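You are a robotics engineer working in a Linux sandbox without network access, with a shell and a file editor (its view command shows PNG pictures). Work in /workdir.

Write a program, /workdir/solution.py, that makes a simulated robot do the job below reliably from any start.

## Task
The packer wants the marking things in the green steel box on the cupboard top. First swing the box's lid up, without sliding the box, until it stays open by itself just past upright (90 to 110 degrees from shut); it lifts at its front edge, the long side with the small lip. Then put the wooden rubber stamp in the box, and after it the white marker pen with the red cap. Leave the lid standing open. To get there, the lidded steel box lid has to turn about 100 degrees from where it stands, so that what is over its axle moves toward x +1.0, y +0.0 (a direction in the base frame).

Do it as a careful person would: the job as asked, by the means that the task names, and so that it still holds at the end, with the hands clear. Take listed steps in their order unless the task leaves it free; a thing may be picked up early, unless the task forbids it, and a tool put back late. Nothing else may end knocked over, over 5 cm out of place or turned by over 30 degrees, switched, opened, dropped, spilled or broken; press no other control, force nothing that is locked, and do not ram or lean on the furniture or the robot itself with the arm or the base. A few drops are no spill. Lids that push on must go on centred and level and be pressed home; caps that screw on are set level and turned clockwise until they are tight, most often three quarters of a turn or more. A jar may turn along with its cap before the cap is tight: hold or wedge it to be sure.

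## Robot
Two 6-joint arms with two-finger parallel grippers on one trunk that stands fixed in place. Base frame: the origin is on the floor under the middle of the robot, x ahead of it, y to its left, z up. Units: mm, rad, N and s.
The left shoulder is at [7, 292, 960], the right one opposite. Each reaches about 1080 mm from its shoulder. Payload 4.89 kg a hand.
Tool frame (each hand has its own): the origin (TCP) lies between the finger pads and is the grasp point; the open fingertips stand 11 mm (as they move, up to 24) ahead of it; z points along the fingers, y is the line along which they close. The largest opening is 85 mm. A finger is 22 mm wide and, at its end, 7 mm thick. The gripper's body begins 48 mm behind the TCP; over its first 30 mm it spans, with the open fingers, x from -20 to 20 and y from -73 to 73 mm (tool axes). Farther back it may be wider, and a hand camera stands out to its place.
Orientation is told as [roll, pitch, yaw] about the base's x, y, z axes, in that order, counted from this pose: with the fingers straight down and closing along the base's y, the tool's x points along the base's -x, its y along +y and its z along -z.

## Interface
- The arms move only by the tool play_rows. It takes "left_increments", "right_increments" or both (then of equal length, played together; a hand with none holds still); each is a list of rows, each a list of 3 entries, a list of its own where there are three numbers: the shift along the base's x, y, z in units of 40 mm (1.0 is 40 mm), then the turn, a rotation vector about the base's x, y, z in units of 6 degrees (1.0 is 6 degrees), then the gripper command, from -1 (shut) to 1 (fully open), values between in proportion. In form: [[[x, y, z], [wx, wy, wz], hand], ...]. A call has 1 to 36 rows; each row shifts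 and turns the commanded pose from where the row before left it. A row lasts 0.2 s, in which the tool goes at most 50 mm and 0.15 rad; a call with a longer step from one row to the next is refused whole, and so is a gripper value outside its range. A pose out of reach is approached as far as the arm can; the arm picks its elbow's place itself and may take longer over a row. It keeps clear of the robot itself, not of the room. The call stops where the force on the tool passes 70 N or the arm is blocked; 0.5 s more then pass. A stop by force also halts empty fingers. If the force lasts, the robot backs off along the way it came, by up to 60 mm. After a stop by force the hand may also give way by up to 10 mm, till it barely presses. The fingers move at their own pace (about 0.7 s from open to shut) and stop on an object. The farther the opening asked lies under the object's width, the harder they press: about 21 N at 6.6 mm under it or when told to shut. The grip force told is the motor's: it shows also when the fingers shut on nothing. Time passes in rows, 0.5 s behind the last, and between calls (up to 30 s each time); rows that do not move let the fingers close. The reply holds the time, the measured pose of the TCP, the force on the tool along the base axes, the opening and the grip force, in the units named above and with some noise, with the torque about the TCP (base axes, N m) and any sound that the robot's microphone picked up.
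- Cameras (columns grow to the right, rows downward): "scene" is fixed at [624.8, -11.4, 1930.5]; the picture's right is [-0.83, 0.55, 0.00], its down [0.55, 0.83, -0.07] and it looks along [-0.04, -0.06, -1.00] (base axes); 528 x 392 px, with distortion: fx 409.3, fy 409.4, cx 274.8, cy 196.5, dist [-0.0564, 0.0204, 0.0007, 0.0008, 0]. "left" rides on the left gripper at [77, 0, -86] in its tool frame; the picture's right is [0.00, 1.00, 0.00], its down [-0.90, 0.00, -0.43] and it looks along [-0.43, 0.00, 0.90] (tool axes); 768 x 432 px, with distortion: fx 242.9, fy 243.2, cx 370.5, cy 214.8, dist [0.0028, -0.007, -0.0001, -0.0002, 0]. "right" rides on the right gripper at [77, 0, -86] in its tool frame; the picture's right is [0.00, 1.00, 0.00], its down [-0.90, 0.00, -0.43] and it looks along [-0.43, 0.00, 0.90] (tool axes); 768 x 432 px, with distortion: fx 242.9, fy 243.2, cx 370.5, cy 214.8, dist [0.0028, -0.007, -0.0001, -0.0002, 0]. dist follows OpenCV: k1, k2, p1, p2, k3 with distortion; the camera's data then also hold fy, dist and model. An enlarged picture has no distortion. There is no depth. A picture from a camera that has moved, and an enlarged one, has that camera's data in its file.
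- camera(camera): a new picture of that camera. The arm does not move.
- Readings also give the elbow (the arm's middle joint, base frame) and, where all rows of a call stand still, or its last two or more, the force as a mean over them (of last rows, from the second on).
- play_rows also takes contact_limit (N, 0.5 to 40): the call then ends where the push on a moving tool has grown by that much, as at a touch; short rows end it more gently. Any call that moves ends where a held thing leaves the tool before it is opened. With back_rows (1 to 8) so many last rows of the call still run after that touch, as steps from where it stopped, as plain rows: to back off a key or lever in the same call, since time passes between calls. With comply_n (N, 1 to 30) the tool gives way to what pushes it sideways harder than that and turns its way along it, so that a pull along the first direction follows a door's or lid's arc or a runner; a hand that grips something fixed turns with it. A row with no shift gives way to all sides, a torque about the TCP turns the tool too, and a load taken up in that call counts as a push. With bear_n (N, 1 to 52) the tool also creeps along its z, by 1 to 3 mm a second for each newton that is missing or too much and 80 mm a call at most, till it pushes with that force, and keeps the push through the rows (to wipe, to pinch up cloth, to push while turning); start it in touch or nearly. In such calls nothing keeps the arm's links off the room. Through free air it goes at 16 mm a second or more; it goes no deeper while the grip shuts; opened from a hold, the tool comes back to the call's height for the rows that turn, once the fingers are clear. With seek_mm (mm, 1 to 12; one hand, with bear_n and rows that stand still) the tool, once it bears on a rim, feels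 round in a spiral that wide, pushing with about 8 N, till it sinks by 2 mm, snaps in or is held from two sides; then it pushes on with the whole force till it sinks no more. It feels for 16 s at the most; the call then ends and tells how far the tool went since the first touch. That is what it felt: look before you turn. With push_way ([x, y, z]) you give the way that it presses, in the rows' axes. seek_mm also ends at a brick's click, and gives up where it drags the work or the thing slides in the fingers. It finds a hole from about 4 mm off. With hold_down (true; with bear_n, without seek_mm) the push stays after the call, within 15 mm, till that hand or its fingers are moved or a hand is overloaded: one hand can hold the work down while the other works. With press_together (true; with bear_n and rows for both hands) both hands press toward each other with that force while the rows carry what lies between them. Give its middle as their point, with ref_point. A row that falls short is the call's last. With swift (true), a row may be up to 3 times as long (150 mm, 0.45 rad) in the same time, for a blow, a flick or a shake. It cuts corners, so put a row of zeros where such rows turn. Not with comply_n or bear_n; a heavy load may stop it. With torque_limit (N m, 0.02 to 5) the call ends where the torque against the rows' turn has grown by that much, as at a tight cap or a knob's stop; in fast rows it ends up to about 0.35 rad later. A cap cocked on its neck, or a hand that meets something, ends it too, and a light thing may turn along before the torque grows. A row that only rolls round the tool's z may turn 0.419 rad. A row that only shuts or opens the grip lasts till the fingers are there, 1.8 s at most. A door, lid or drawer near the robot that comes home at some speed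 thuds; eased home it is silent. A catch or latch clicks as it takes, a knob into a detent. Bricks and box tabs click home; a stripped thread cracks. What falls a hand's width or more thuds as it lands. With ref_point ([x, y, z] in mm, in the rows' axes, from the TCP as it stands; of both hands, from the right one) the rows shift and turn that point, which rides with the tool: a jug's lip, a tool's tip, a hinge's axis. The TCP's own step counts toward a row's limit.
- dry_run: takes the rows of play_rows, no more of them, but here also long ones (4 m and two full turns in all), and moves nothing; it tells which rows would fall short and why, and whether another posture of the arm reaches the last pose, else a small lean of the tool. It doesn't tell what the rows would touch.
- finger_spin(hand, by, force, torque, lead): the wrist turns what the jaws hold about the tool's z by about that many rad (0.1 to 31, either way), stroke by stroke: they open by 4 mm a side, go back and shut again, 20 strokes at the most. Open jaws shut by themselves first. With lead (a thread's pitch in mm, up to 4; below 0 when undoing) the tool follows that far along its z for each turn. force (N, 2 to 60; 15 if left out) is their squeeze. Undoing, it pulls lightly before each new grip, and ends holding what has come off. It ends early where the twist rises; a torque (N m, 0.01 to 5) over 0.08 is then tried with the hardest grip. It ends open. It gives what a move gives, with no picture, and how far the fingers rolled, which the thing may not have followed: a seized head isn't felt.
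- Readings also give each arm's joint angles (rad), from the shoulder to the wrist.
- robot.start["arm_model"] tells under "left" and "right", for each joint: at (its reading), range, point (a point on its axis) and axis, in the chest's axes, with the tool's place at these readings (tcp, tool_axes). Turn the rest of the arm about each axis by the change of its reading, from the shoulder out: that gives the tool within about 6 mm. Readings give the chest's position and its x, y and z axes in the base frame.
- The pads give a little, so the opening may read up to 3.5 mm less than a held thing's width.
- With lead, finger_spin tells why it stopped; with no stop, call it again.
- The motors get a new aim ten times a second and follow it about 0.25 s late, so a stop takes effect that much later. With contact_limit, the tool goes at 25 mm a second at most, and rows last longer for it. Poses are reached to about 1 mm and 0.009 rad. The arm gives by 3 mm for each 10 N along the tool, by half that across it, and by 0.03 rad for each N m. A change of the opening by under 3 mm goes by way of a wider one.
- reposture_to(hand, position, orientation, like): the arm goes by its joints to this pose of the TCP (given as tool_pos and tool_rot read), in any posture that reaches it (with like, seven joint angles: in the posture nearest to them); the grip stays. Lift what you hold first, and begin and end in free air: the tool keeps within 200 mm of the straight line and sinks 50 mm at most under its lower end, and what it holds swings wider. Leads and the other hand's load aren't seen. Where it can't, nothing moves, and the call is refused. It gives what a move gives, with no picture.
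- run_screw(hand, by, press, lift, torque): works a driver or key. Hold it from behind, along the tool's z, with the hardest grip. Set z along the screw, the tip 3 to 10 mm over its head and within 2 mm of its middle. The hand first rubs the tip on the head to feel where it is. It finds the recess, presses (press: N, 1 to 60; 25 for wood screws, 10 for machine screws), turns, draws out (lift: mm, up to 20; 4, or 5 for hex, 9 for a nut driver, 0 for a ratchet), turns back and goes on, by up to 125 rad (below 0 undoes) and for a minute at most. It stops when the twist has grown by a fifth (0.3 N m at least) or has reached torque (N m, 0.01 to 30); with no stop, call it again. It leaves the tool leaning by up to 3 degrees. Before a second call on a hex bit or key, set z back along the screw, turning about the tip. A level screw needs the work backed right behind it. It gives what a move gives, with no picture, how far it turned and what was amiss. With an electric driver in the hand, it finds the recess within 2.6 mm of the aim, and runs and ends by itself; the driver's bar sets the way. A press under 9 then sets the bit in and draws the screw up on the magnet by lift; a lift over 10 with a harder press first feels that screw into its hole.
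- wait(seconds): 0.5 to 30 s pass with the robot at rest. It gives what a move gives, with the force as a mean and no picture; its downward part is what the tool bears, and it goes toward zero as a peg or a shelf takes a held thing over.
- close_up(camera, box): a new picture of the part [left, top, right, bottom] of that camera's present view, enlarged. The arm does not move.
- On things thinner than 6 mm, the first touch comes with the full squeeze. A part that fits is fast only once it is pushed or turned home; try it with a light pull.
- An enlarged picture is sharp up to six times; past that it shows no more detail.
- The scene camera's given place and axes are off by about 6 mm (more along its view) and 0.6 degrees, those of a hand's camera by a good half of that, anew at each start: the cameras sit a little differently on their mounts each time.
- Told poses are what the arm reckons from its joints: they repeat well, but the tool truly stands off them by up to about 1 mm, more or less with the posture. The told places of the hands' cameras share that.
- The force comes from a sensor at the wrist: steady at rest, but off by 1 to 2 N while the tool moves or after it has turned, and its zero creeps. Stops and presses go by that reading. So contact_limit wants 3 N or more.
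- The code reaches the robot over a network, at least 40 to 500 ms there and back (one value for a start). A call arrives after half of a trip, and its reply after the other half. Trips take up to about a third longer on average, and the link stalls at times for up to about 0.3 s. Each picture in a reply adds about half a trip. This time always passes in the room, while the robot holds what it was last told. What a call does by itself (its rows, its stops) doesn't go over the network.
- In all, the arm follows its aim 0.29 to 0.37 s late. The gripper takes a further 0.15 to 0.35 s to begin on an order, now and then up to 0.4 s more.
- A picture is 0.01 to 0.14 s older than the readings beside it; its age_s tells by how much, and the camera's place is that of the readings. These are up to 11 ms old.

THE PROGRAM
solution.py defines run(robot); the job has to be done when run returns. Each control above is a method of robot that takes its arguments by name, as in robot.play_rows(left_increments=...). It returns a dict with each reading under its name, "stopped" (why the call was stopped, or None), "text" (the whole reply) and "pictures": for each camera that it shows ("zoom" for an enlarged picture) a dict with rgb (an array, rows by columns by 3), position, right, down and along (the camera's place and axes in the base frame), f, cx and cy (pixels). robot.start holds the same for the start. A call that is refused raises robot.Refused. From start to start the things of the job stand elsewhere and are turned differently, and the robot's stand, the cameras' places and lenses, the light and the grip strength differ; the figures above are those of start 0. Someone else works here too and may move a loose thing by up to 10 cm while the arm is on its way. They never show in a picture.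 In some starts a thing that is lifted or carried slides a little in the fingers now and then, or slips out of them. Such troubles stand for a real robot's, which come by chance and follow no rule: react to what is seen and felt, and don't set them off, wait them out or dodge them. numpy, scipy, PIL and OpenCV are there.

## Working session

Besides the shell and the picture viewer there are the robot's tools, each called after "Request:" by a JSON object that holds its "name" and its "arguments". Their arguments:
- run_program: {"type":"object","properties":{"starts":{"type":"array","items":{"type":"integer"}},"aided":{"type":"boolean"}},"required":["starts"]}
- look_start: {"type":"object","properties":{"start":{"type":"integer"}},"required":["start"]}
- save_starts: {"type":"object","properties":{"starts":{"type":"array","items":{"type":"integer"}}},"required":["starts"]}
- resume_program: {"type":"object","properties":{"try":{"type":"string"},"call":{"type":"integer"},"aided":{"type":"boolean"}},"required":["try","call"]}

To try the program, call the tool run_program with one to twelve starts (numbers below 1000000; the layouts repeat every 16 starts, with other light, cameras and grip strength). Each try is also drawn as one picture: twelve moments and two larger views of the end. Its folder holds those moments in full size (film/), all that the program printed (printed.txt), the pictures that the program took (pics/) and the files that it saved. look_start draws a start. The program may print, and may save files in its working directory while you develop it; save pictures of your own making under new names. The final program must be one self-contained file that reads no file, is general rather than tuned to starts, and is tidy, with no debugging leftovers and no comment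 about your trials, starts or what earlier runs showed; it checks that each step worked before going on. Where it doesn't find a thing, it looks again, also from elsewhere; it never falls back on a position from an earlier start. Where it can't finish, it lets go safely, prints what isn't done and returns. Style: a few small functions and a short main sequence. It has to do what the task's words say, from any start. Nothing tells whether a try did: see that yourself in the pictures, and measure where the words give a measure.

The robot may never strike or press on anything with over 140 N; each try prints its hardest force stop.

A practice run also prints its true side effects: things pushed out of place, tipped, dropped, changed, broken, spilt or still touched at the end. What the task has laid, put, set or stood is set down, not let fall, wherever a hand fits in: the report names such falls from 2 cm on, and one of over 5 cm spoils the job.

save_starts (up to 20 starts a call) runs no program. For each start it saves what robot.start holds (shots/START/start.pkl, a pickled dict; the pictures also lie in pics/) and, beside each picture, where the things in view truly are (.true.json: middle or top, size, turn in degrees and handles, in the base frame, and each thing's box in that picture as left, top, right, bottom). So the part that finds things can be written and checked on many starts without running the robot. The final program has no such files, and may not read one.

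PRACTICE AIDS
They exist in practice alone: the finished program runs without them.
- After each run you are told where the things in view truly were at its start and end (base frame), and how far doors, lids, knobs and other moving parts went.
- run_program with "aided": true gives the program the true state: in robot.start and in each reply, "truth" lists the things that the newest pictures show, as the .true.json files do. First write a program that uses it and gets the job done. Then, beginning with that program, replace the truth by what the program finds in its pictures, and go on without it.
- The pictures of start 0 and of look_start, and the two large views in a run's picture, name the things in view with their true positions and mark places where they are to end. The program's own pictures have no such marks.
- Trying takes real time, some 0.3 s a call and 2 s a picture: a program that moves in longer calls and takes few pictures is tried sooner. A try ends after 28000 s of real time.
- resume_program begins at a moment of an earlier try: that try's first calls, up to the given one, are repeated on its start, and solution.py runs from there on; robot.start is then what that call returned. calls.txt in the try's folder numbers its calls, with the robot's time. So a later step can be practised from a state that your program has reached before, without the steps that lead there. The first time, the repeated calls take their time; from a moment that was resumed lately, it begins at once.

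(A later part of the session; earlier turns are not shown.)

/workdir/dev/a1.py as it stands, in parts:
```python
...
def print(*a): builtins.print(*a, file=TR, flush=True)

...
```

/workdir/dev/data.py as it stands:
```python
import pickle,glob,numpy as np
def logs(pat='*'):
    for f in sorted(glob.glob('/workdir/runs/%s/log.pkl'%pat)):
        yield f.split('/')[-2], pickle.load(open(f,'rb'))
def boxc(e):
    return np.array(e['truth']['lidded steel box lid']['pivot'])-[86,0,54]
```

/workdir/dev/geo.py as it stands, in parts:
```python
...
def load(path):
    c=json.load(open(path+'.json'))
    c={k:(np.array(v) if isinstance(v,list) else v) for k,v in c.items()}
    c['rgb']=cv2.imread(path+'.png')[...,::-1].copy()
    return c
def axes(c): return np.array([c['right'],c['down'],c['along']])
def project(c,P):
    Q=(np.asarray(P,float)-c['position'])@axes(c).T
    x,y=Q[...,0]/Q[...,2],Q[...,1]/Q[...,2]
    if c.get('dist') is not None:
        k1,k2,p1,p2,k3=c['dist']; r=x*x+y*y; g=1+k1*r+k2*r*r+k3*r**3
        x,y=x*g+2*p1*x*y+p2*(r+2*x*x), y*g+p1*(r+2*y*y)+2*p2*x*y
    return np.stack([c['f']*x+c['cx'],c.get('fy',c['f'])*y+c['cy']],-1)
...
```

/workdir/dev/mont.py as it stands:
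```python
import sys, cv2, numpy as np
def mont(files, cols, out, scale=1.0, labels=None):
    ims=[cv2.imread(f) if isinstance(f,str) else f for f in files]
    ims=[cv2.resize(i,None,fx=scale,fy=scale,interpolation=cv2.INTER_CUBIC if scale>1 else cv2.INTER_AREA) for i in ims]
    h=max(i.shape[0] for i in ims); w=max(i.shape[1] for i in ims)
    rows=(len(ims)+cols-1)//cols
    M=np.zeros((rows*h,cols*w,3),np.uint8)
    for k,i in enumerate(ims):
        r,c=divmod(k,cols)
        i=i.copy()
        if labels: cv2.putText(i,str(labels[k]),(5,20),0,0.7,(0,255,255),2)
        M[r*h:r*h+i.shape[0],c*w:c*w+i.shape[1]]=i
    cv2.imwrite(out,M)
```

View /workdir/dev/m0.png

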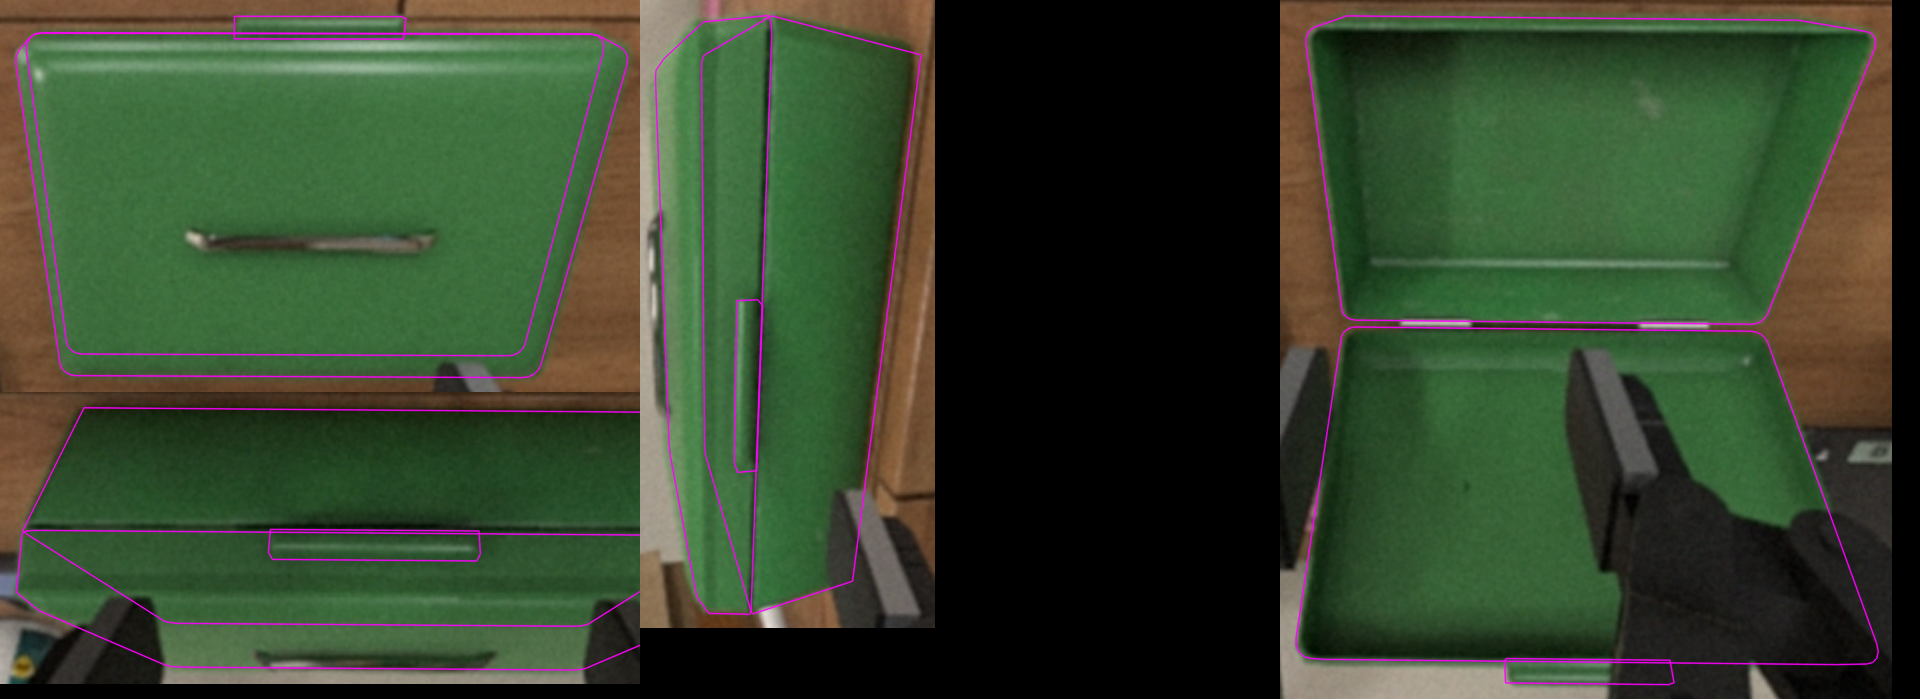

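```bash
cd /workdir/dev; cat > t2.py <<'E'
from geo import *
from mont import *
import pickle
from scipy.spatial.transform import Rotation as Rot
DOWN=np.diag([-1.,1,-1]); A=[]; acc=0
for i in range(56):
    d=pickle.load(open('../shots/%d/start.pkl'%i,'rb'))
    for s in ('left','right'):
        c=d['pictures'][s]; acc=acc+c['rgb']/112.
        R=Rot.from_euler('xyz',d[s+'_tool_rot']).as_matrix()@DOWN; p=np.array(d[s+'_tool_pos'])
        if i<2: print((c['position']-p)@R, (axes(c)@R).round(3).tolist(), c['cx'],c['cy'])
        if i in (0,1,2):
            A.append((c,R,p))
c,R,p=A[0]; m=dict(c); m['rgb']=acc.astype(np.uint8); A=[(m,R,p)]+A[:5]; O=[]
for c,R,p in A:
    im=cv2.resize((255*(c['rgb'][...,::-1]/255.)**.7).astype(np.uint8),None,fx=2.6,fy=2.6,interpolation=cv2.INTER_CUBIC)
    for s in (1,-1):
        for P in ([[11,42.6,10.7],[-11,42.6,10.7],[-11,42.6,-26.8],[11,42.6,-26.8]],[[11,42.6,10.7],[11,49.6,10.7],[11,49.6,-26.8],[11,42.6,-26.8]]):
            q=(project(c,(np.array(P)*[1,s,1])@R.T+p)+.5)*2.6-.5
            cv2.polylines(im,[(q*8).astype(np.int32)],True,(255,0,255),1,cv2.LINE_AA,3)
    O.append(im[620:1000,520:1420])
mont(O,2,'m0.png')
E
python3 t2.py
```

```text
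[ 76.82904611  -0.1        -85.5538291 ] [[-0.001, 1.0, 0.002], [-0.903, 0.0, -0.429], [-0.429, -0.002, 0.903]] 370.5 214.8
[ 76.3000474   -0.12039989 -86.4999322 ] [[-0.001, 1.0, 0.001], [-0.903, -0.0, -0.431], [-0.431, -0.001, 0.903]] 370.5 214.8
[ 76.9008462    0.17539852 -85.4005216 ] [[0.0, 1.0, -0.001], [-0.903, -0.0, -0.43], [-0.43, 0.001, 0.903]] 370.5 214.8
[ 76.92664592   0.1        -86.7540267 ] [[-0.0, 1.0, -0.0], [-0.903, -0.0, -0.429], [-0.429, 0.0, 0.903]] 370.5 214.8
```

View /workdir/dev/m0.png

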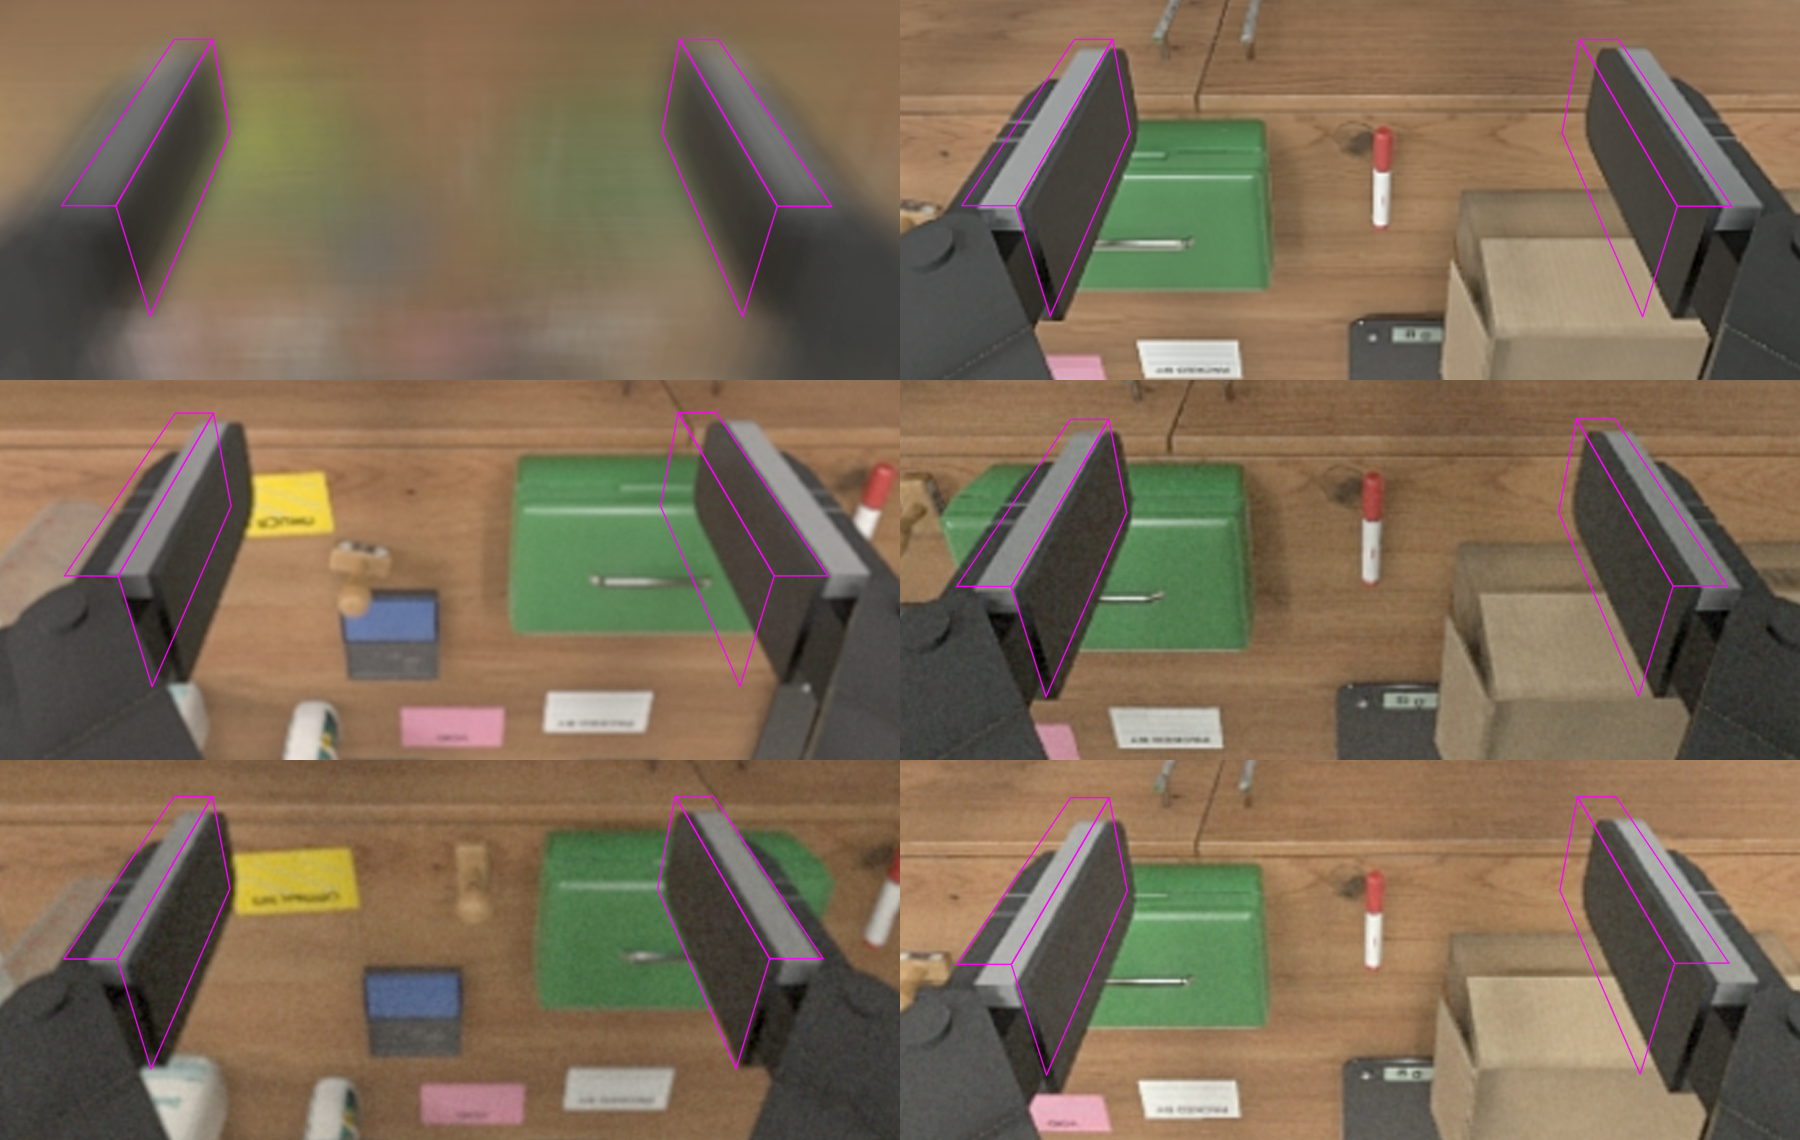

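```bash
cd /workdir/dev; cat > cal.py <<'E'
from geo import *
from data import *
from scipy.spatial.transform import Rotation as Rot
from scipy import ndimage
DOWN=np.diag([-1.,1,-1])
def probes():
    z=np.linspace(-23,2,6); x=np.linspace(-6,6,6); y=np.linspace(45,48,6); o=np.ones(6)
    E=[(np.c_[-11*o,42.6*o,z],[-1.5,0,0]),(np.c_[x,42.6*o,10.7*o],[0,0,1.5]),(np.c_[11*o,44.1*o,z],[0,.8,0]),
       (np.c_[11*o,49.1*o,z-2],[0,-.8,0]),(np.c_[11*o,y,-27*o],[0,0,1.2])]
    P=np.concatenate([[p+np.array(d),p-np.array(d)] for p,d in E],1)
    return np.concatenate([P,P*[1,-1,1]],1)
def calib(c,p,R,score=False):
    g=np.log(cv2.GaussianBlur(c['rgb'].max(2).astype(np.float32),(0,0),.8)+8)
    P=probes(); best=np.zeros(3)
    for step,n in ((1,10),(.25,4)):
        S=best+np.stack(np.meshgrid(*[np.arange(-n,n+1)*step]*3),-1).reshape(-1,3)
        uv=project(c,(P-S[:,None,None])@R.T+p)
        v=ndimage.map_coordinates(g,[uv[...,1],uv[...,0]],order=1)
        s=np.tanh((v[:,0]-v[:,1])/.5).mean(1); best=S[s.argmax()]
    return (best,s.max()) if score else best
if __name__=='__main__':
    for name,L in logs('01[12]*'):
        for side in ('left','right'):
            o=[calib(e['pic'],e['p'],e['R'],True) for e in L if e['side']==side and e.get('w',0)>84 and e['tag'] in ('survey','box_top','marker pen_hover','rubber stamp_hover')]
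            d=pickle.load(open('/workdir/shots/%s/start.pkl'%name.split('start')[1],'rb'))
            o.append(calib(d['pictures'][side],np.array(d[side+'_tool_pos']),Rot.from_euler('xyz',d[side+'_tool_rot']).as_matrix()@DOWN,True))
            A=np.array([[0,1,0],[-.9,0,-.43],[-.43,0,.9]])
            print(name,side,*['%s %.2f'%((A@b).round(1),s) for b,s in o[-3:]])
E
python3 cal.py
cat > t3.py <<'E'
from geo import *
from data import *
from mont import *
O=[]
for name,L in logs('012_start[12][6814]'):
  for e in L:
    if e['tag']=='survey' and (e['side']=='left')==(name[-1] in '61'):
        c=e['pic']; f=np.log(cv2.GaussianBlur(c['rgb'].astype(np.float32),(0,0),1)+4)
        a=f[...,1]-f[...,0]; b=f[...,2]-f[...,1]
        P=boxc(e)+np.stack(np.meshgrid(np.arange(-80,200,10),np.arange(130,330,10)*(1 if e['side']=='left' else -1),[0]),-1).reshape(-1,3)
        u,v=project(c,P).round().astype(int).T
        a0,b0=np.median(a[v,u]),np.median(b[v,u]); print(name,a0,b0)
        O+=[c['rgb'][...,::-1].copy()]+[cv2.applyColorMap(np.clip(128+x*500,0,255).astype(np.uint8),cv2.COLORMAP_JET) for x in (a-a0,b-b0)]
mont([o[60:380] for o in O],3,'m0.png',0.8)
E
python3 t3.py
```

```text
011_start6 left [-2.5 -0.5 -3. ] 0.80 [-2.2  0.1 -3. ] 0.86 [-2.  -0.2 -3.1] 0.86
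011_start6 right [ 0.2 -2.5 -1.7] 0.91 [-0.2 -2.6 -1. ] 0.85 [ 0.  -2.5 -1.2] 0.88
012_start16 left [ 3.2 -3.2  3.2] 0.86 [ 3.8 -2.6  3.2] 0.88 [ 3.2 -3.2  3.2] 0.88
012_start16 right [ 1.  -0.4 -0.2] 0.82 [ 1.  -0.4  0.9] 0.82 [ 0.8 -0.6  1.4] 0.84
012_start17 left [ 1.2  2.3 -2.5] 0.82 [ 1.2  2.5 -2.4] 0.87 [ 1.2  2.1 -2.6] 0.86
012_start17 right [-0.5  0.7  1.4] 0.83 [-0.5  0.5  0.8] 0.82 [-0.5  1.2  0.3] 0.86
012_start18 left [-2.   1.9 -4.6] 0.84 [-1.8  1.9 -4.6] 0.88 [-2.   1.3 -4.4] 0.87
012_start18 right [-2.5  1.5  4.3] 0.86 [-2.5  1.5  3.8] 0.85 [-2.2  1.2  4.4] 0.90
012_start19 left [-0.8  0.8  7.6] 0.85 [-1.2  2.3  6.1] 0.90 [-1.   1.2  6.7] 0.90
012_start19 right [-1.5 -1.3  2.7] 0.80 [-1.2 -1.9  1.6] 0.77 [-1.2 -1.4  2.4] 0.82
012_start20 left [1.  0.1 6.7] 0.83 [0.2 1.2 6.1] 0.87 [ 1.2 -0.1  7.7] 0.86
012_start20 right [ 5.  -0.3 -1.8] 0.79 [ 5.  -0.1 -0.9] 0.79 [ 5.   0.2 -1. ] 0.80
012_start21 left [3.2 2.8 1.6] 0.82 [3.  2.9 1.4] 0.87 [3.5 2.4 2.5] 0.87
012_start21 right [-0.2  1.3  3.7] 0.86 [0.2 1.8 4.4] 0.86 [0.2 1.1 4.7] 0.90
012_start23 left [-0.5  0.2  4.8] 0.88 [-0.8  0.2  5.4] 0.87 [-0.2  0.1  5. ] 0.89
012_start23 right [ 1.2  1.6 -2.8] 0.87 [ 1.5  1.7 -3. ] 0.85 [ 1.   1.6 -2.3] 0.87
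012_start24 left [ 1.2 -0.6 -3.3] 0.88 [ 1.2 -1.2 -2.8] 0.81 [ 1.2 -1.1 -3. ] 0.89
012_start24 right [2.  4.8 5.6] 0.85 [2.2 5.2 5.8] 0.88 [1.8 4.5 6.8] 0.86
012_start16 -0.31022167 -0.36278772
012_start18 -0.29423022 -0.37579036
012_start21 -0.3304131 -0.40296686
012_start24 -0.37468433 -0.4357524
```

View /workdir/dev/m0.png

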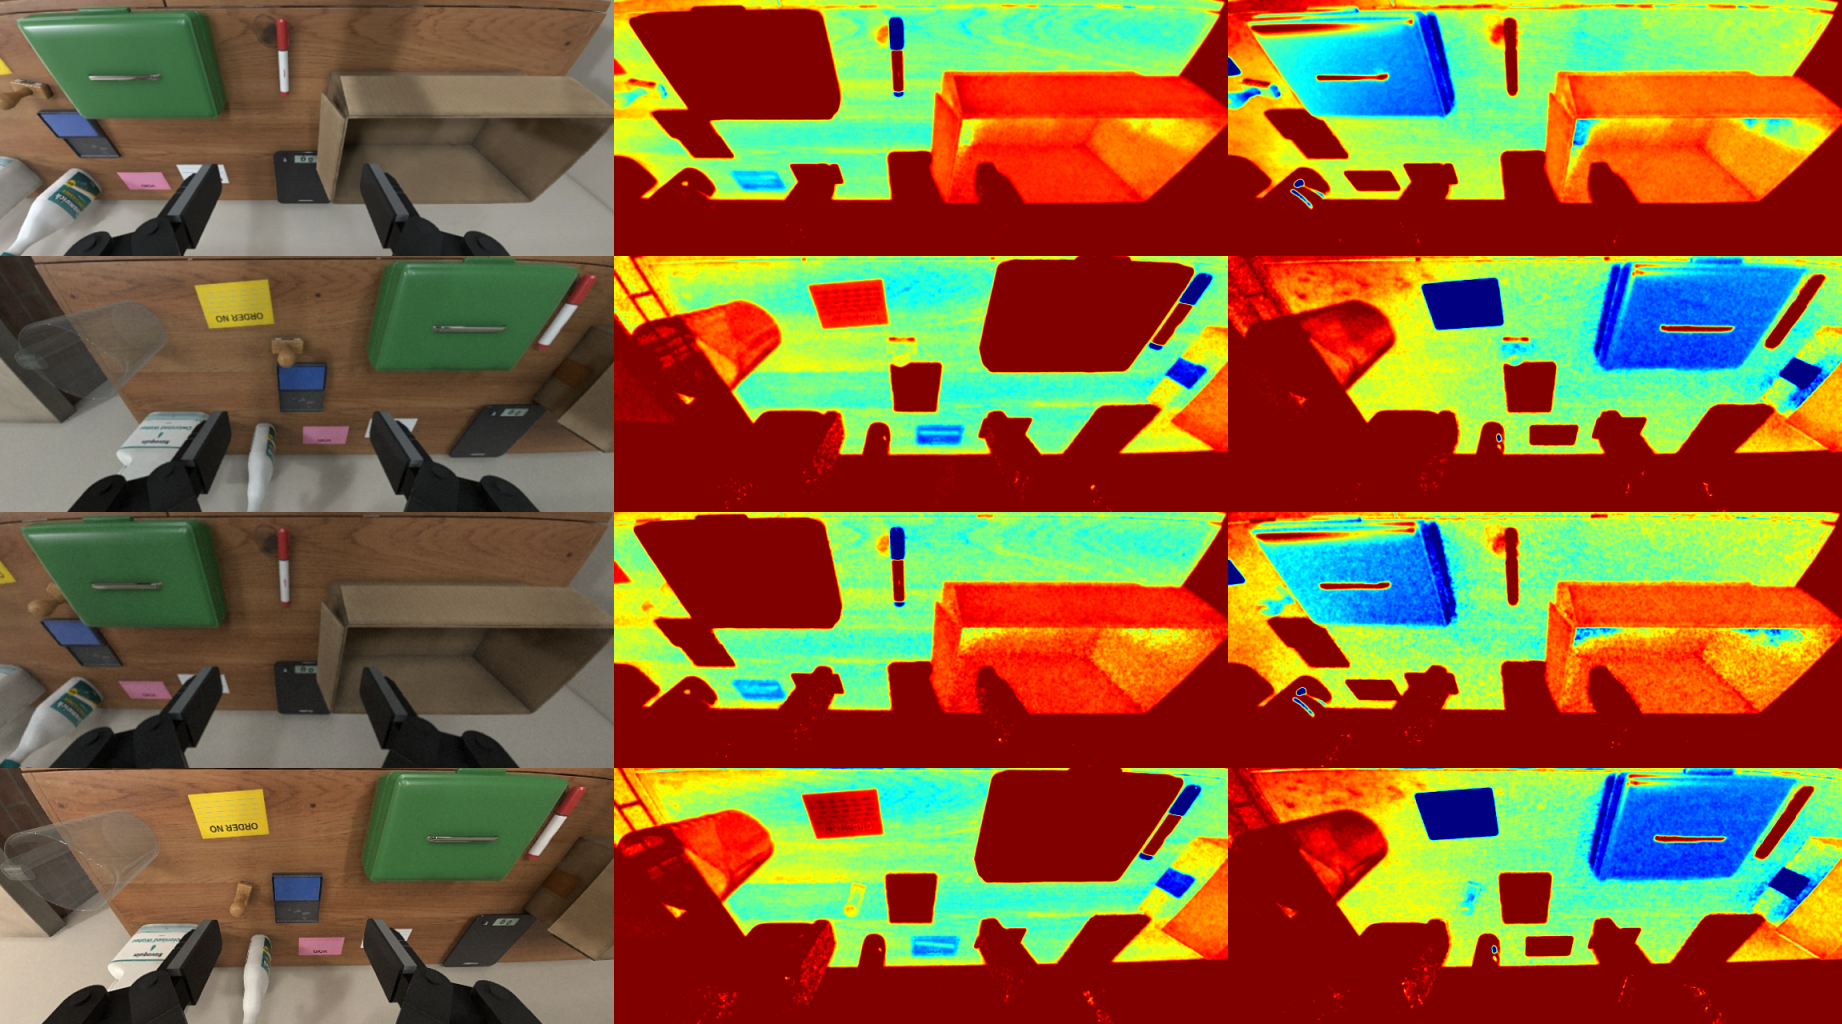

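```bash
cd /workdir; ls; ls dev; ls runs; cat dev/a1.py
```

```text
dev
pics
runs
shots
solution.py
start0
a1.py
base.py
cal.py
data.py
e1.py
e2.py
e3.py
e4.py
e5.py
e6.py
fitbox.py
geo.py
kin.py
last.sh
m0.png
m1.png
mont.py
t1.py
t2.py
t3.py
002_start0
003_start0
004_start0
005_start0
006_start7
007_start7
010_start3
011_start6
012_start16
012_start17
012_start18
012_start19
012_start20
012_start21
012_start23
012_start24
import pickle
import numpy as np
import cv2
from scipy.spatial import cKDTree
from scipy.spatial.transform import Rotation as Rot

TOP = 850.0
UP = np.array([0.0, 0.0, 1.0])
DOWN = np.diag([-1.0, 1.0, -1.0])
LOG = []
import builtins
TR = open('trace.txt', 'w')
def print(*a): builtins.print(*a, file=TR, flush=True)

def rot(axis, degrees):
    return Rot.from_euler(axis, degrees, degrees=True).as_matrix()

def tip(w):
    return np.interp(w, [0, 17, 30, 42, 64, 85], [23.7, 24, 23.2, 22, 17.6, 10.7])

class Arm:
    def __init__(s, robot, side):
        s.robot, s.side, s.opening = robot, side, 85.0
        s.sign = 1 if side == 'left' else -1
        s.base = np.array(robot.start['arm_model'][side]['point'][0]) + robot.start['chest position']
        s.read(robot.start)
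    def read(s, r):
        s.p = np.array(r[s.side + '_tool_pos'], float)
        s.R = Rot.from_euler('xyz', r[s.side + '_tool_rot']).as_matrix() @ DOWN
        s.width = r[s.side + '_grip_width']
        s.last = r
    def follow(s, poses, step=40.0, turn=0.13, **kw):
        p, R, rows = s.p, s.R, []
        for q, Q in poses:
            w = Rot.from_matrix(Q @ R.T).as_rotvec()
            n = int(max(np.linalg.norm(q - p) / step, np.linalg.norm(w) / turn)) + 1
            rows += [[((q - p) / n / 40).tolist(), (np.degrees(w) / n / 6).tolist(), s.opening / 42.5 - 1]] * n
            p, R = q, Q
        for i in range(0, len(rows), 36):
            r = s.robot.play_rows(**{s.side + '_increments': rows[i:i + 36]}, **kw)
            s.read(r)
            if r['stopped']: break
        extra = [l for l in r['text'].split('\n') if not l.startswith(('left_', 'right_', 'chest', 'clock', 'left joints', 'right joints'))]
        print(s.side, r['clock'], 'aim', np.round(p), 'err', np.round(s.p - p, 1), 'w', s.width, r[s.side + '_gripper_force'], 'f', r[s.side + '_ft_force'], extra or '')
        watch(r)
        return r['stopped']
    def go(s, p, R=None, **kw):
        return s.follow([(np.array(p, float), s.R if R is None else R)], **kw)
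    def grip(s, opening):
        s.opening = opening
        return s.go(s.p)
    def look(s, tag, camera=None):
        r = s.robot.camera(camera=camera or s.side)
        watch(r)
        pic = r['pictures'][camera or s.side]
        LOG.append(dict(tag=tag, side=camera or s.side, pic=pic, truth=dict(TRUE), p=s.p, R=s.R, w=s.width))
        return pic
    def stretch(s, p, R):
        z = R[:, 2]
        W = p - 242 * z - s.base
        h = np.hypot(W[0], W[1])
        a = np.arctan2(W[1], W[0]) + s.sign * np.arcsin(134 / h)
        out, side = np.array([np.cos(a), np.sin(a), 0]), np.array([-np.sin(a), np.cos(a), 0])
        link = np.cross(z, side); link /= np.linalg.norm(link)
        J = W - 100 * link
        return np.hypot(J @ out, J[2])

TRUE = {}
def watch(r):
    for t in r.get('truth', []):
        old = TRUE.get(t['name'])
        if old and t['name'] in ('rubber stamp', 'marker pen') and np.linalg.norm(np.subtract(old['centre'], t['centre'])) > 2:
            print('      ~', t['name'], old['centre'], old['yaw'], '->', t['centre'], t['yaw'], t['tilt'], t['foot_top_z'])
        TRUE[t['name']] = t

def aim(arm, eye, pitch, yaw=0):
    R = rot('z', yaw) @ rot('y', -pitch) @ DOWN
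    return np.array(eye, float) - R @ [77, 0, -86], R

def open_lid(A, c):
    piv = c + [86, 15 * A.sign, 54]
    H = rot('x', 90 * A.sign) @ rot('y', -90) @ DOWN
    LIP, RIM = [-177, 0, 2.3], [-171, 0, 0.6]
    def pose(ang, pitch, pt, depth, low=0):
        T = rot('y', pitch); w = A.opening
        return piv + rot('y', ang) @ pt + T @ [depth - tip(w), 0, w / 2 - low], T @ H
    A.go(*aim(A, c + [-110, 40 * A.sign, 330], 0)); A.look('box_top')
    A.go(*aim(A, c + [-280, 0, 130], 40)); A.look('box_front')
    A.opening = 50
    A.go(*pose(0, 10, LIP, -110, 8)); A.look('box_side')
    p, R = pose(0, 10, LIP, 6, 8)
    A.go(p - [8, 0, 0], R); A.look('box_near')
    A.go(p + [8, 0, 0], R, step=1.5, contact_limit=3); print('touch', A.p - p)
    A.follow([pose(0, 10, LIP, 5.2, 8), pose(0, 10, LIP, 5.2, 0)], step=3)
    A.follow([pose(t, t + 10 + 12 * t / 50, LIP, 5.2) for t in np.arange(1, 51, 2.45)]); A.look('lid_half')
    A.go(*pose(50, 72, LIP, 30), step=4)
    A.follow([pose(50, t, RIM, 24) for t in np.linspace(71, 45, 7)] + [pose(t, 45, RIM, 24) for t in np.linspace(52, 68, 6)])
    A.opening = 25
    A.go(*pose(70, 45, RIM, 24), step=2)
    A.follow([pose(t, 45, RIM, 24) for t in np.linspace(71, 100, 24)])
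    A.grip(50)
    A.go(A.p - A.R[:, 2] * 70, step=15)
    A.go(*aim(A, c + [-150, 60 * A.sign, 330], 10)); A.look('open_top')
    print('LID', TRUE['lidded steel box lid'])

def park(A):
    A.go([450, 330 * A.sign, 1180], DOWN)

def tilted(A, g, zs, yaw):
    for t in range(0, 60, 5):
        R = rot('z', yaw) @ rot('y', -t) @ DOWN
        if all(A.stretch(np.array([g[0], g[1], z]), R) < 800 for z in zs): return R

def carry(A, name, dest, dyaw, lift):
    for attempt in range(3):
        g = np.array(TRUE[name]['centre'], float)
        yaw = np.degrees(np.arctan2(*(g - A.base)[1::-1]))
        A.opening = 85
        A.go(*aim(A, [g[0] - 130, g[1], TOP + 300], 15, yaw / 2)); A.look(name + '_hover')
        for k in range(3):
            g = np.array(TRUE[name]['centre'], float)
            if name == 'rubber stamp':
                if TRUE[name]['tilt'] > 10: print('LYING', TRUE[name]); return
                w = 30; g[2] += 22; R = tilted(A, g, [g[2] + lift + 10], yaw); p = g - R[:, 2] * 8; A.opening = 65
            else:
                w = 18; R = tilted(A, g, [g[2] + lift + 20], (TRUE[name]['yaw'] + 90) % 180 - 90); p = g - R[:, 2] * 16 + UP * 11 * np.hypot(*R[:2, 2]); A.opening = 50
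            A.go(p + UP * 70, R); A.look(name + '_pre')
            if np.linalg.norm(np.array(TRUE[name]['centre'])[:2] - g[:2]) < 3: break
        A.go(p + UP * 25); A.go(p, step=8, contact_limit=5); A.look(name + '_at')
        A.grip(0); A.look(name + '_shut')
        if A.width < w - 8:
            A.grip(60); A.go(p + UP * 100); continue
        Q = rot('z', dyaw - np.degrees(np.arctan2(-R[0, 1], R[1, 1]))) @ R
        q = np.array([dest[0], dest[1], g[2] + dest[2] - TOP]) + Q @ R.T @ (p - g)
        if A.go(p + UP * lift, step=20) or A.go([min(p[0], q[0]), p[1], p[2] + lift], Q, step=25) or A.go([q[0], q[1], p[2] + lift], Q, step=25):
            A.grip(60); A.go(A.p + UP * 40); continue
        A.look(name + '_held')
        A.go(q + UP * 25, step=20); A.go(q - UP * 8, step=3, contact_limit=3); print('down', A.p - q)
        A.grip(w + 22); A.go(A.p + UP * 90, step=20)
        return

def run(robot):
    watch(robot.start)
    L, R = Arm(robot, 'left'), Arm(robot, 'right')
    c = np.array(TRUE['lidded steel box lid']['pivot']) - [86, 0, 54]
    for s in ('scene', 'left', 'right'):
        LOG.append(dict(tag='start', side=s, pic=robot.start['pictures'][s], truth=dict(TRUE)))
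    try:
        for A in (L, R):
            A.go(*aim(A, c + [-110, 260 * A.sign, 370], 10)); A.look('survey'); park(A)
        L.look('scene', 'scene')
        s = np.array(TRUE['rubber stamp']['centre']) - c
        if s[0] > 60 and abs(s[1]) < 220:
            carry(R, 'rubber stamp', c + [0, -230, 0], 20, 110); park(R)
        A = L if c[1] >= 0 else R
        open_lid(A, c); park(A)
        carry(R, 'rubber stamp', c + [0, -65, 4], 0, 80)
        R.go(*aim(R, c + [-80, -30, 300], 0)); R.look('in1'); park(R)
        carry(L, 'marker pen', c + [-20, 35, 4], -60, 80)
        L.go(*aim(L, c + [-80, 30, 300], 0)); L.look('in2'); park(L)
        L.look('end', 'scene')
    finally:
        pickle.dump(LOG, open('log.pkl', 'wb'))
```

```bash
cd /workdir; cat dev/geo.py dev/data.py dev/fitbox.py dev/cal.py dev/mont.py dev/last.sh
```

```text
import numpy as np, cv2, json
def load(path):
    c=json.load(open(path+'.json'))
    c={k:(np.array(v) if isinstance(v,list) else v) for k,v in c.items()}
    c['rgb']=cv2.imread(path+'.png')[...,::-1].copy()
    return c
def axes(c): return np.array([c['right'],c['down'],c['along']])
def project(c,P):
    Q=(np.asarray(P,float)-c['position'])@axes(c).T
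    x,y=Q[...,0]/Q[...,2],Q[...,1]/Q[...,2]
    if c.get('dist') is not None:
        k1,k2,p1,p2,k3=c['dist']; r=x*x+y*y; g=1+k1*r+k2*r*r+k3*r**3
        x,y=x*g+2*p1*x*y+p2*(r+2*x*x), y*g+p1*(r+2*y*y)+2*p2*x*y
    return np.stack([c['f']*x+c['cx'],c.get('fy',c['f'])*y+c['cy']],-1)
def ray(c,uv):
    K=np.array([[c['f'],0,c['cx']],[0,c.get('fy',c['f']),c['cy']],[0,0,1]])
    n=cv2.undistortPoints(np.asarray(uv,float).reshape(-1,1,2),K,c.get('dist')).reshape(-1,2)
    return np.c_[n,np.ones(len(n))]@axes(c)
def hit(c,uv,ax,v):
    d=ray(c,uv); t=(v-c['position'][ax])/d[:,ax]
    return c['position']+d*t[:,None]
def ortho(c,origin,ex,ey,w,h,res):
    u,v=np.meshgrid(np.arange(0,w,res),np.arange(0,h,res))
    P=np.array(origin)+u[...,None]*np.array(ex)+v[...,None]*np.array(ey)
    m=project(c,P).astype(np.float32)
    return cv2.remap(c['rgb'],m[...,0],m[...,1],cv2.INTER_CUBIC)
def grid(im,res,step,o=(0,0),sg=(1,1)):
    im=im[...,::-1].copy(); ov=im.copy()
    for k in np.arange(0,im.shape[1]*res,step):
        x=int(round(k/res)); cv2.line(ov,(x,0),(x,im.shape[0]),(255,255,255),1); cv2.putText(im,str(int(o[0]+sg[0]*k)),(x+1,10),0,0.35,(0,255,255),1)
    for k in np.arange(0,im.shape[0]*res,step):
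        y=int(round(k/res)); cv2.line(ov,(0,y),(im.shape[1],y),(255,255,255),1); cv2.putText(im,str(int(o[1]+sg[1]*k)),(1,y-1),0,0.35,(0,255,255),1)
    return cv2.addWeighted(im,0.75,ov,0.25,0)
import pickle,glob,numpy as np
def logs(pat='*'):
    for f in sorted(glob.glob('/workdir/runs/%s/log.pkl'%pat)):
        yield f.split('/')[-2], pickle.load(open(f,'rb'))
def boxc(e):
    return np.array(e['truth']['lidded steel box lid']['pivot'])-[86,0,54]
from geo import *
from data import *
from scipy.optimize import least_squares
from scipy.spatial.transform import Rotation as Rot
def ring(hx,hy,r,z):
    a=np.radians(np.arange(0,91,22.5)); q=np.c_[hx-r+r*np.cos(a),hy-r+r*np.sin(a),np.full(len(a),z)]
    return np.concatenate([q*[sx,sy,1] for sx in (1,-1) for sy in (1,-1)])
def parts(m):
    body=np.r_[ring(m[0],m[1],m[2],0),ring(m[3],m[4],m[5],53)]
    lid=np.r_[ring(m[3],m[4],m[5],54.5),ring(m[3]-m[6],m[4]-m[6],m[5],m[7]),ring(m[3]-m[8],m[4]-m[8],m[5],m[9])]
    lip=np.array([[x,y,z] for x in (-91,-83) for y in (-35,35) for z in (56,64)])
    return body,lid,lip
def green(rgb):
    f=rgb.astype(np.float32)+3
    return (np.log(f[...,1]/np.maximum(f[...,0],f[...,2]))>0.16)&(f[...,1]>20)
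def edge(c):
    m=green(c['rgb']).astype(np.uint8)
    m=cv2.morphologyEx(m,cv2.MORPH_CLOSE,np.ones((3,3)))
    cs,_=cv2.findContours(m,cv2.RETR_EXTERNAL,cv2.CHAIN_APPROX_NONE)
    p=max(cs,key=cv2.contourArea)[:,0].astype(float)
    p=p[np.linspace(0,len(p)-1,120).astype(int)]
    d=ray(c,p)@axes(c).T
    return d[:,:2]/d[:,2:]
def resid(c,E,P,corr):
    out=[]
    for part in P:
        Q=(part-c['position'])@axes(c).T
        Q=Rot.from_rotvec(np.radians(corr[3:])).apply(Q-corr[:3])
        q=Q[:,:2]/Q[:,2:]
        h=q[cv2.convexHull(q.astype(np.float32),returnPoints=False)[:,0]]
        t=np.roll(h,-1,0)-h; n=np.c_[t[:,1],-t[:,0]]/np.linalg.norm(t,axis=1)[:,None]
        out.append((E@n.T-(h*n).sum(1)).max(1))
    return np.min(out,0)*c['f']+0.5
if __name__=='__main__':
    groups=[]
    for name,L in logs('01[12]*'):
        for side in ('left','right'):
            V=[]
            for e in L:
                if e['side']==side and e['tag'] in ('survey','box_top','box_front','box_side','open_top'):
                    V.append((e['pic'],edge(e['pic']),boxc(e),e['truth']['lidded steel box lid']['now']))
            if len(V)>2: groups.append((name,side,V))
    def R(m,V,corr):
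        b,l,p=parts(m); o=[]
        for c,E,ctr,ang in V:
            S=Rot.from_euler('y',ang,degrees=True); H=np.array([86,0,54])
            o.append(resid(c,E,[b+ctr,S.apply(l-H)+H+ctr,S.apply(p-H)+H+ctr],corr))
        return np.concatenate(o)
    m=np.array([77,116,8,85,124,8,3,77,12,84.]); C=[np.zeros(6) for g in groups]
    for it in range(5):
        C=[least_squares(lambda x:np.r_[R(m,g[2],x),x/[3,3,3,.3,.3,.3]*.5],c0,loss='cauchy',f_scale=1.,diff_step=None).x for g,c0 in zip(groups,C)]
        s=least_squares(lambda m:np.concatenate([R(m,g[2],c) for g,c in zip(groups,C)]),m,loss='cauchy'); m=s.x
        print(m.round(1),np.median(abs(s.fun)))
    for g,c in zip(groups,C): print(g[0],g[1],c.round(2))
from geo import *
from data import *
from scipy.spatial.transform import Rotation as Rot
from scipy import ndimage
DOWN=np.diag([-1.,1,-1])
def probes():
    z=np.linspace(-23,2,6); x=np.linspace(-6,6,6); y=np.linspace(45,48,6); o=np.ones(6)
    E=[(np.c_[-11*o,42.6*o,z],[-1.5,0,0]),(np.c_[x,42.6*o,10.7*o],[0,0,1.5]),(np.c_[11*o,44.1*o,z],[0,.8,0]),
       (np.c_[11*o,49.1*o,z-2],[0,-.8,0]),(np.c_[11*o,y,-27*o],[0,0,1.2])]
    P=np.concatenate([[p+np.array(d),p-np.array(d)] for p,d in E],1)
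    return np.concatenate([P,P*[1,-1,1]],1)
def calib(c,p,R,score=False):
    g=np.log(cv2.GaussianBlur(c['rgb'].max(2).astype(np.float32),(0,0),.8)+8)
    P=probes(); best=np.zeros(3)
    for step,n in ((1,10),(.25,4)):
        S=best+np.stack(np.meshgrid(*[np.arange(-n,n+1)*step]*3),-1).reshape(-1,3)
        uv=project(c,(P-S[:,None,None])@R.T+p)
        v=ndimage.map_coordinates(g,[uv[...,1],uv[...,0]],order=1)
        s=np.tanh((v[:,0]-v[:,1])/.5).mean(1); best=S[s.argmax()]
    return (best,s.max()) if score else best
if __name__=='__main__':
    for name,L in logs('01[12]*'):
        for side in ('left','right'):
            o=[calib(e['pic'],e['p'],e['R'],True) for e in L if e['side']==side and e.get('w',0)>84 and e['tag'] in ('survey','box_top','marker pen_hover','rubber stamp_hover')]
            d=pickle.load(open('/workdir/shots/%s/start.pkl'%name.split('start')[1],'rb'))
            o.append(calib(d['pictures'][side],np.array(d[side+'_tool_pos']),Rot.from_euler('xyz',d[side+'_tool_rot']).as_matrix()@DOWN,True))
            A=np.array([[0,1,0],[-.9,0,-.43],[-.43,0,.9]])
            print(name,side,*['%s %.2f'%((A@b).round(1),s) for b,s in o[-3:]])
import sys, cv2, numpy as np
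def mont(files, cols, out, scale=1.0, labels=None):
    ims=[cv2.imread(f) if isinstance(f,str) else f for f in files]
    ims=[cv2.resize(i,None,fx=scale,fy=scale,interpolation=cv2.INTER_CUBIC if scale>1 else cv2.INTER_AREA) for i in ims]
    h=max(i.shape[0] for i in ims); w=max(i.shape[1] for i in ims)
    rows=(len(ims)+cols-1)//cols
    M=np.zeros((rows*h,cols*w,3),np.uint8)
    for k,i in enumerate(ims):
        r,c=divmod(k,cols)
        i=i.copy()
        if labels: cv2.putText(i,str(labels[k]),(5,20),0,0.7,(0,255,255),2)
        M[r*h:r*h+i.shape[0],c*w:c*w+i.shape[1]]=i
    cv2.imwrite(out,M)
#!/bin/bash
cd /workdir/runs; ls -d * | tail -${1:-1}
```

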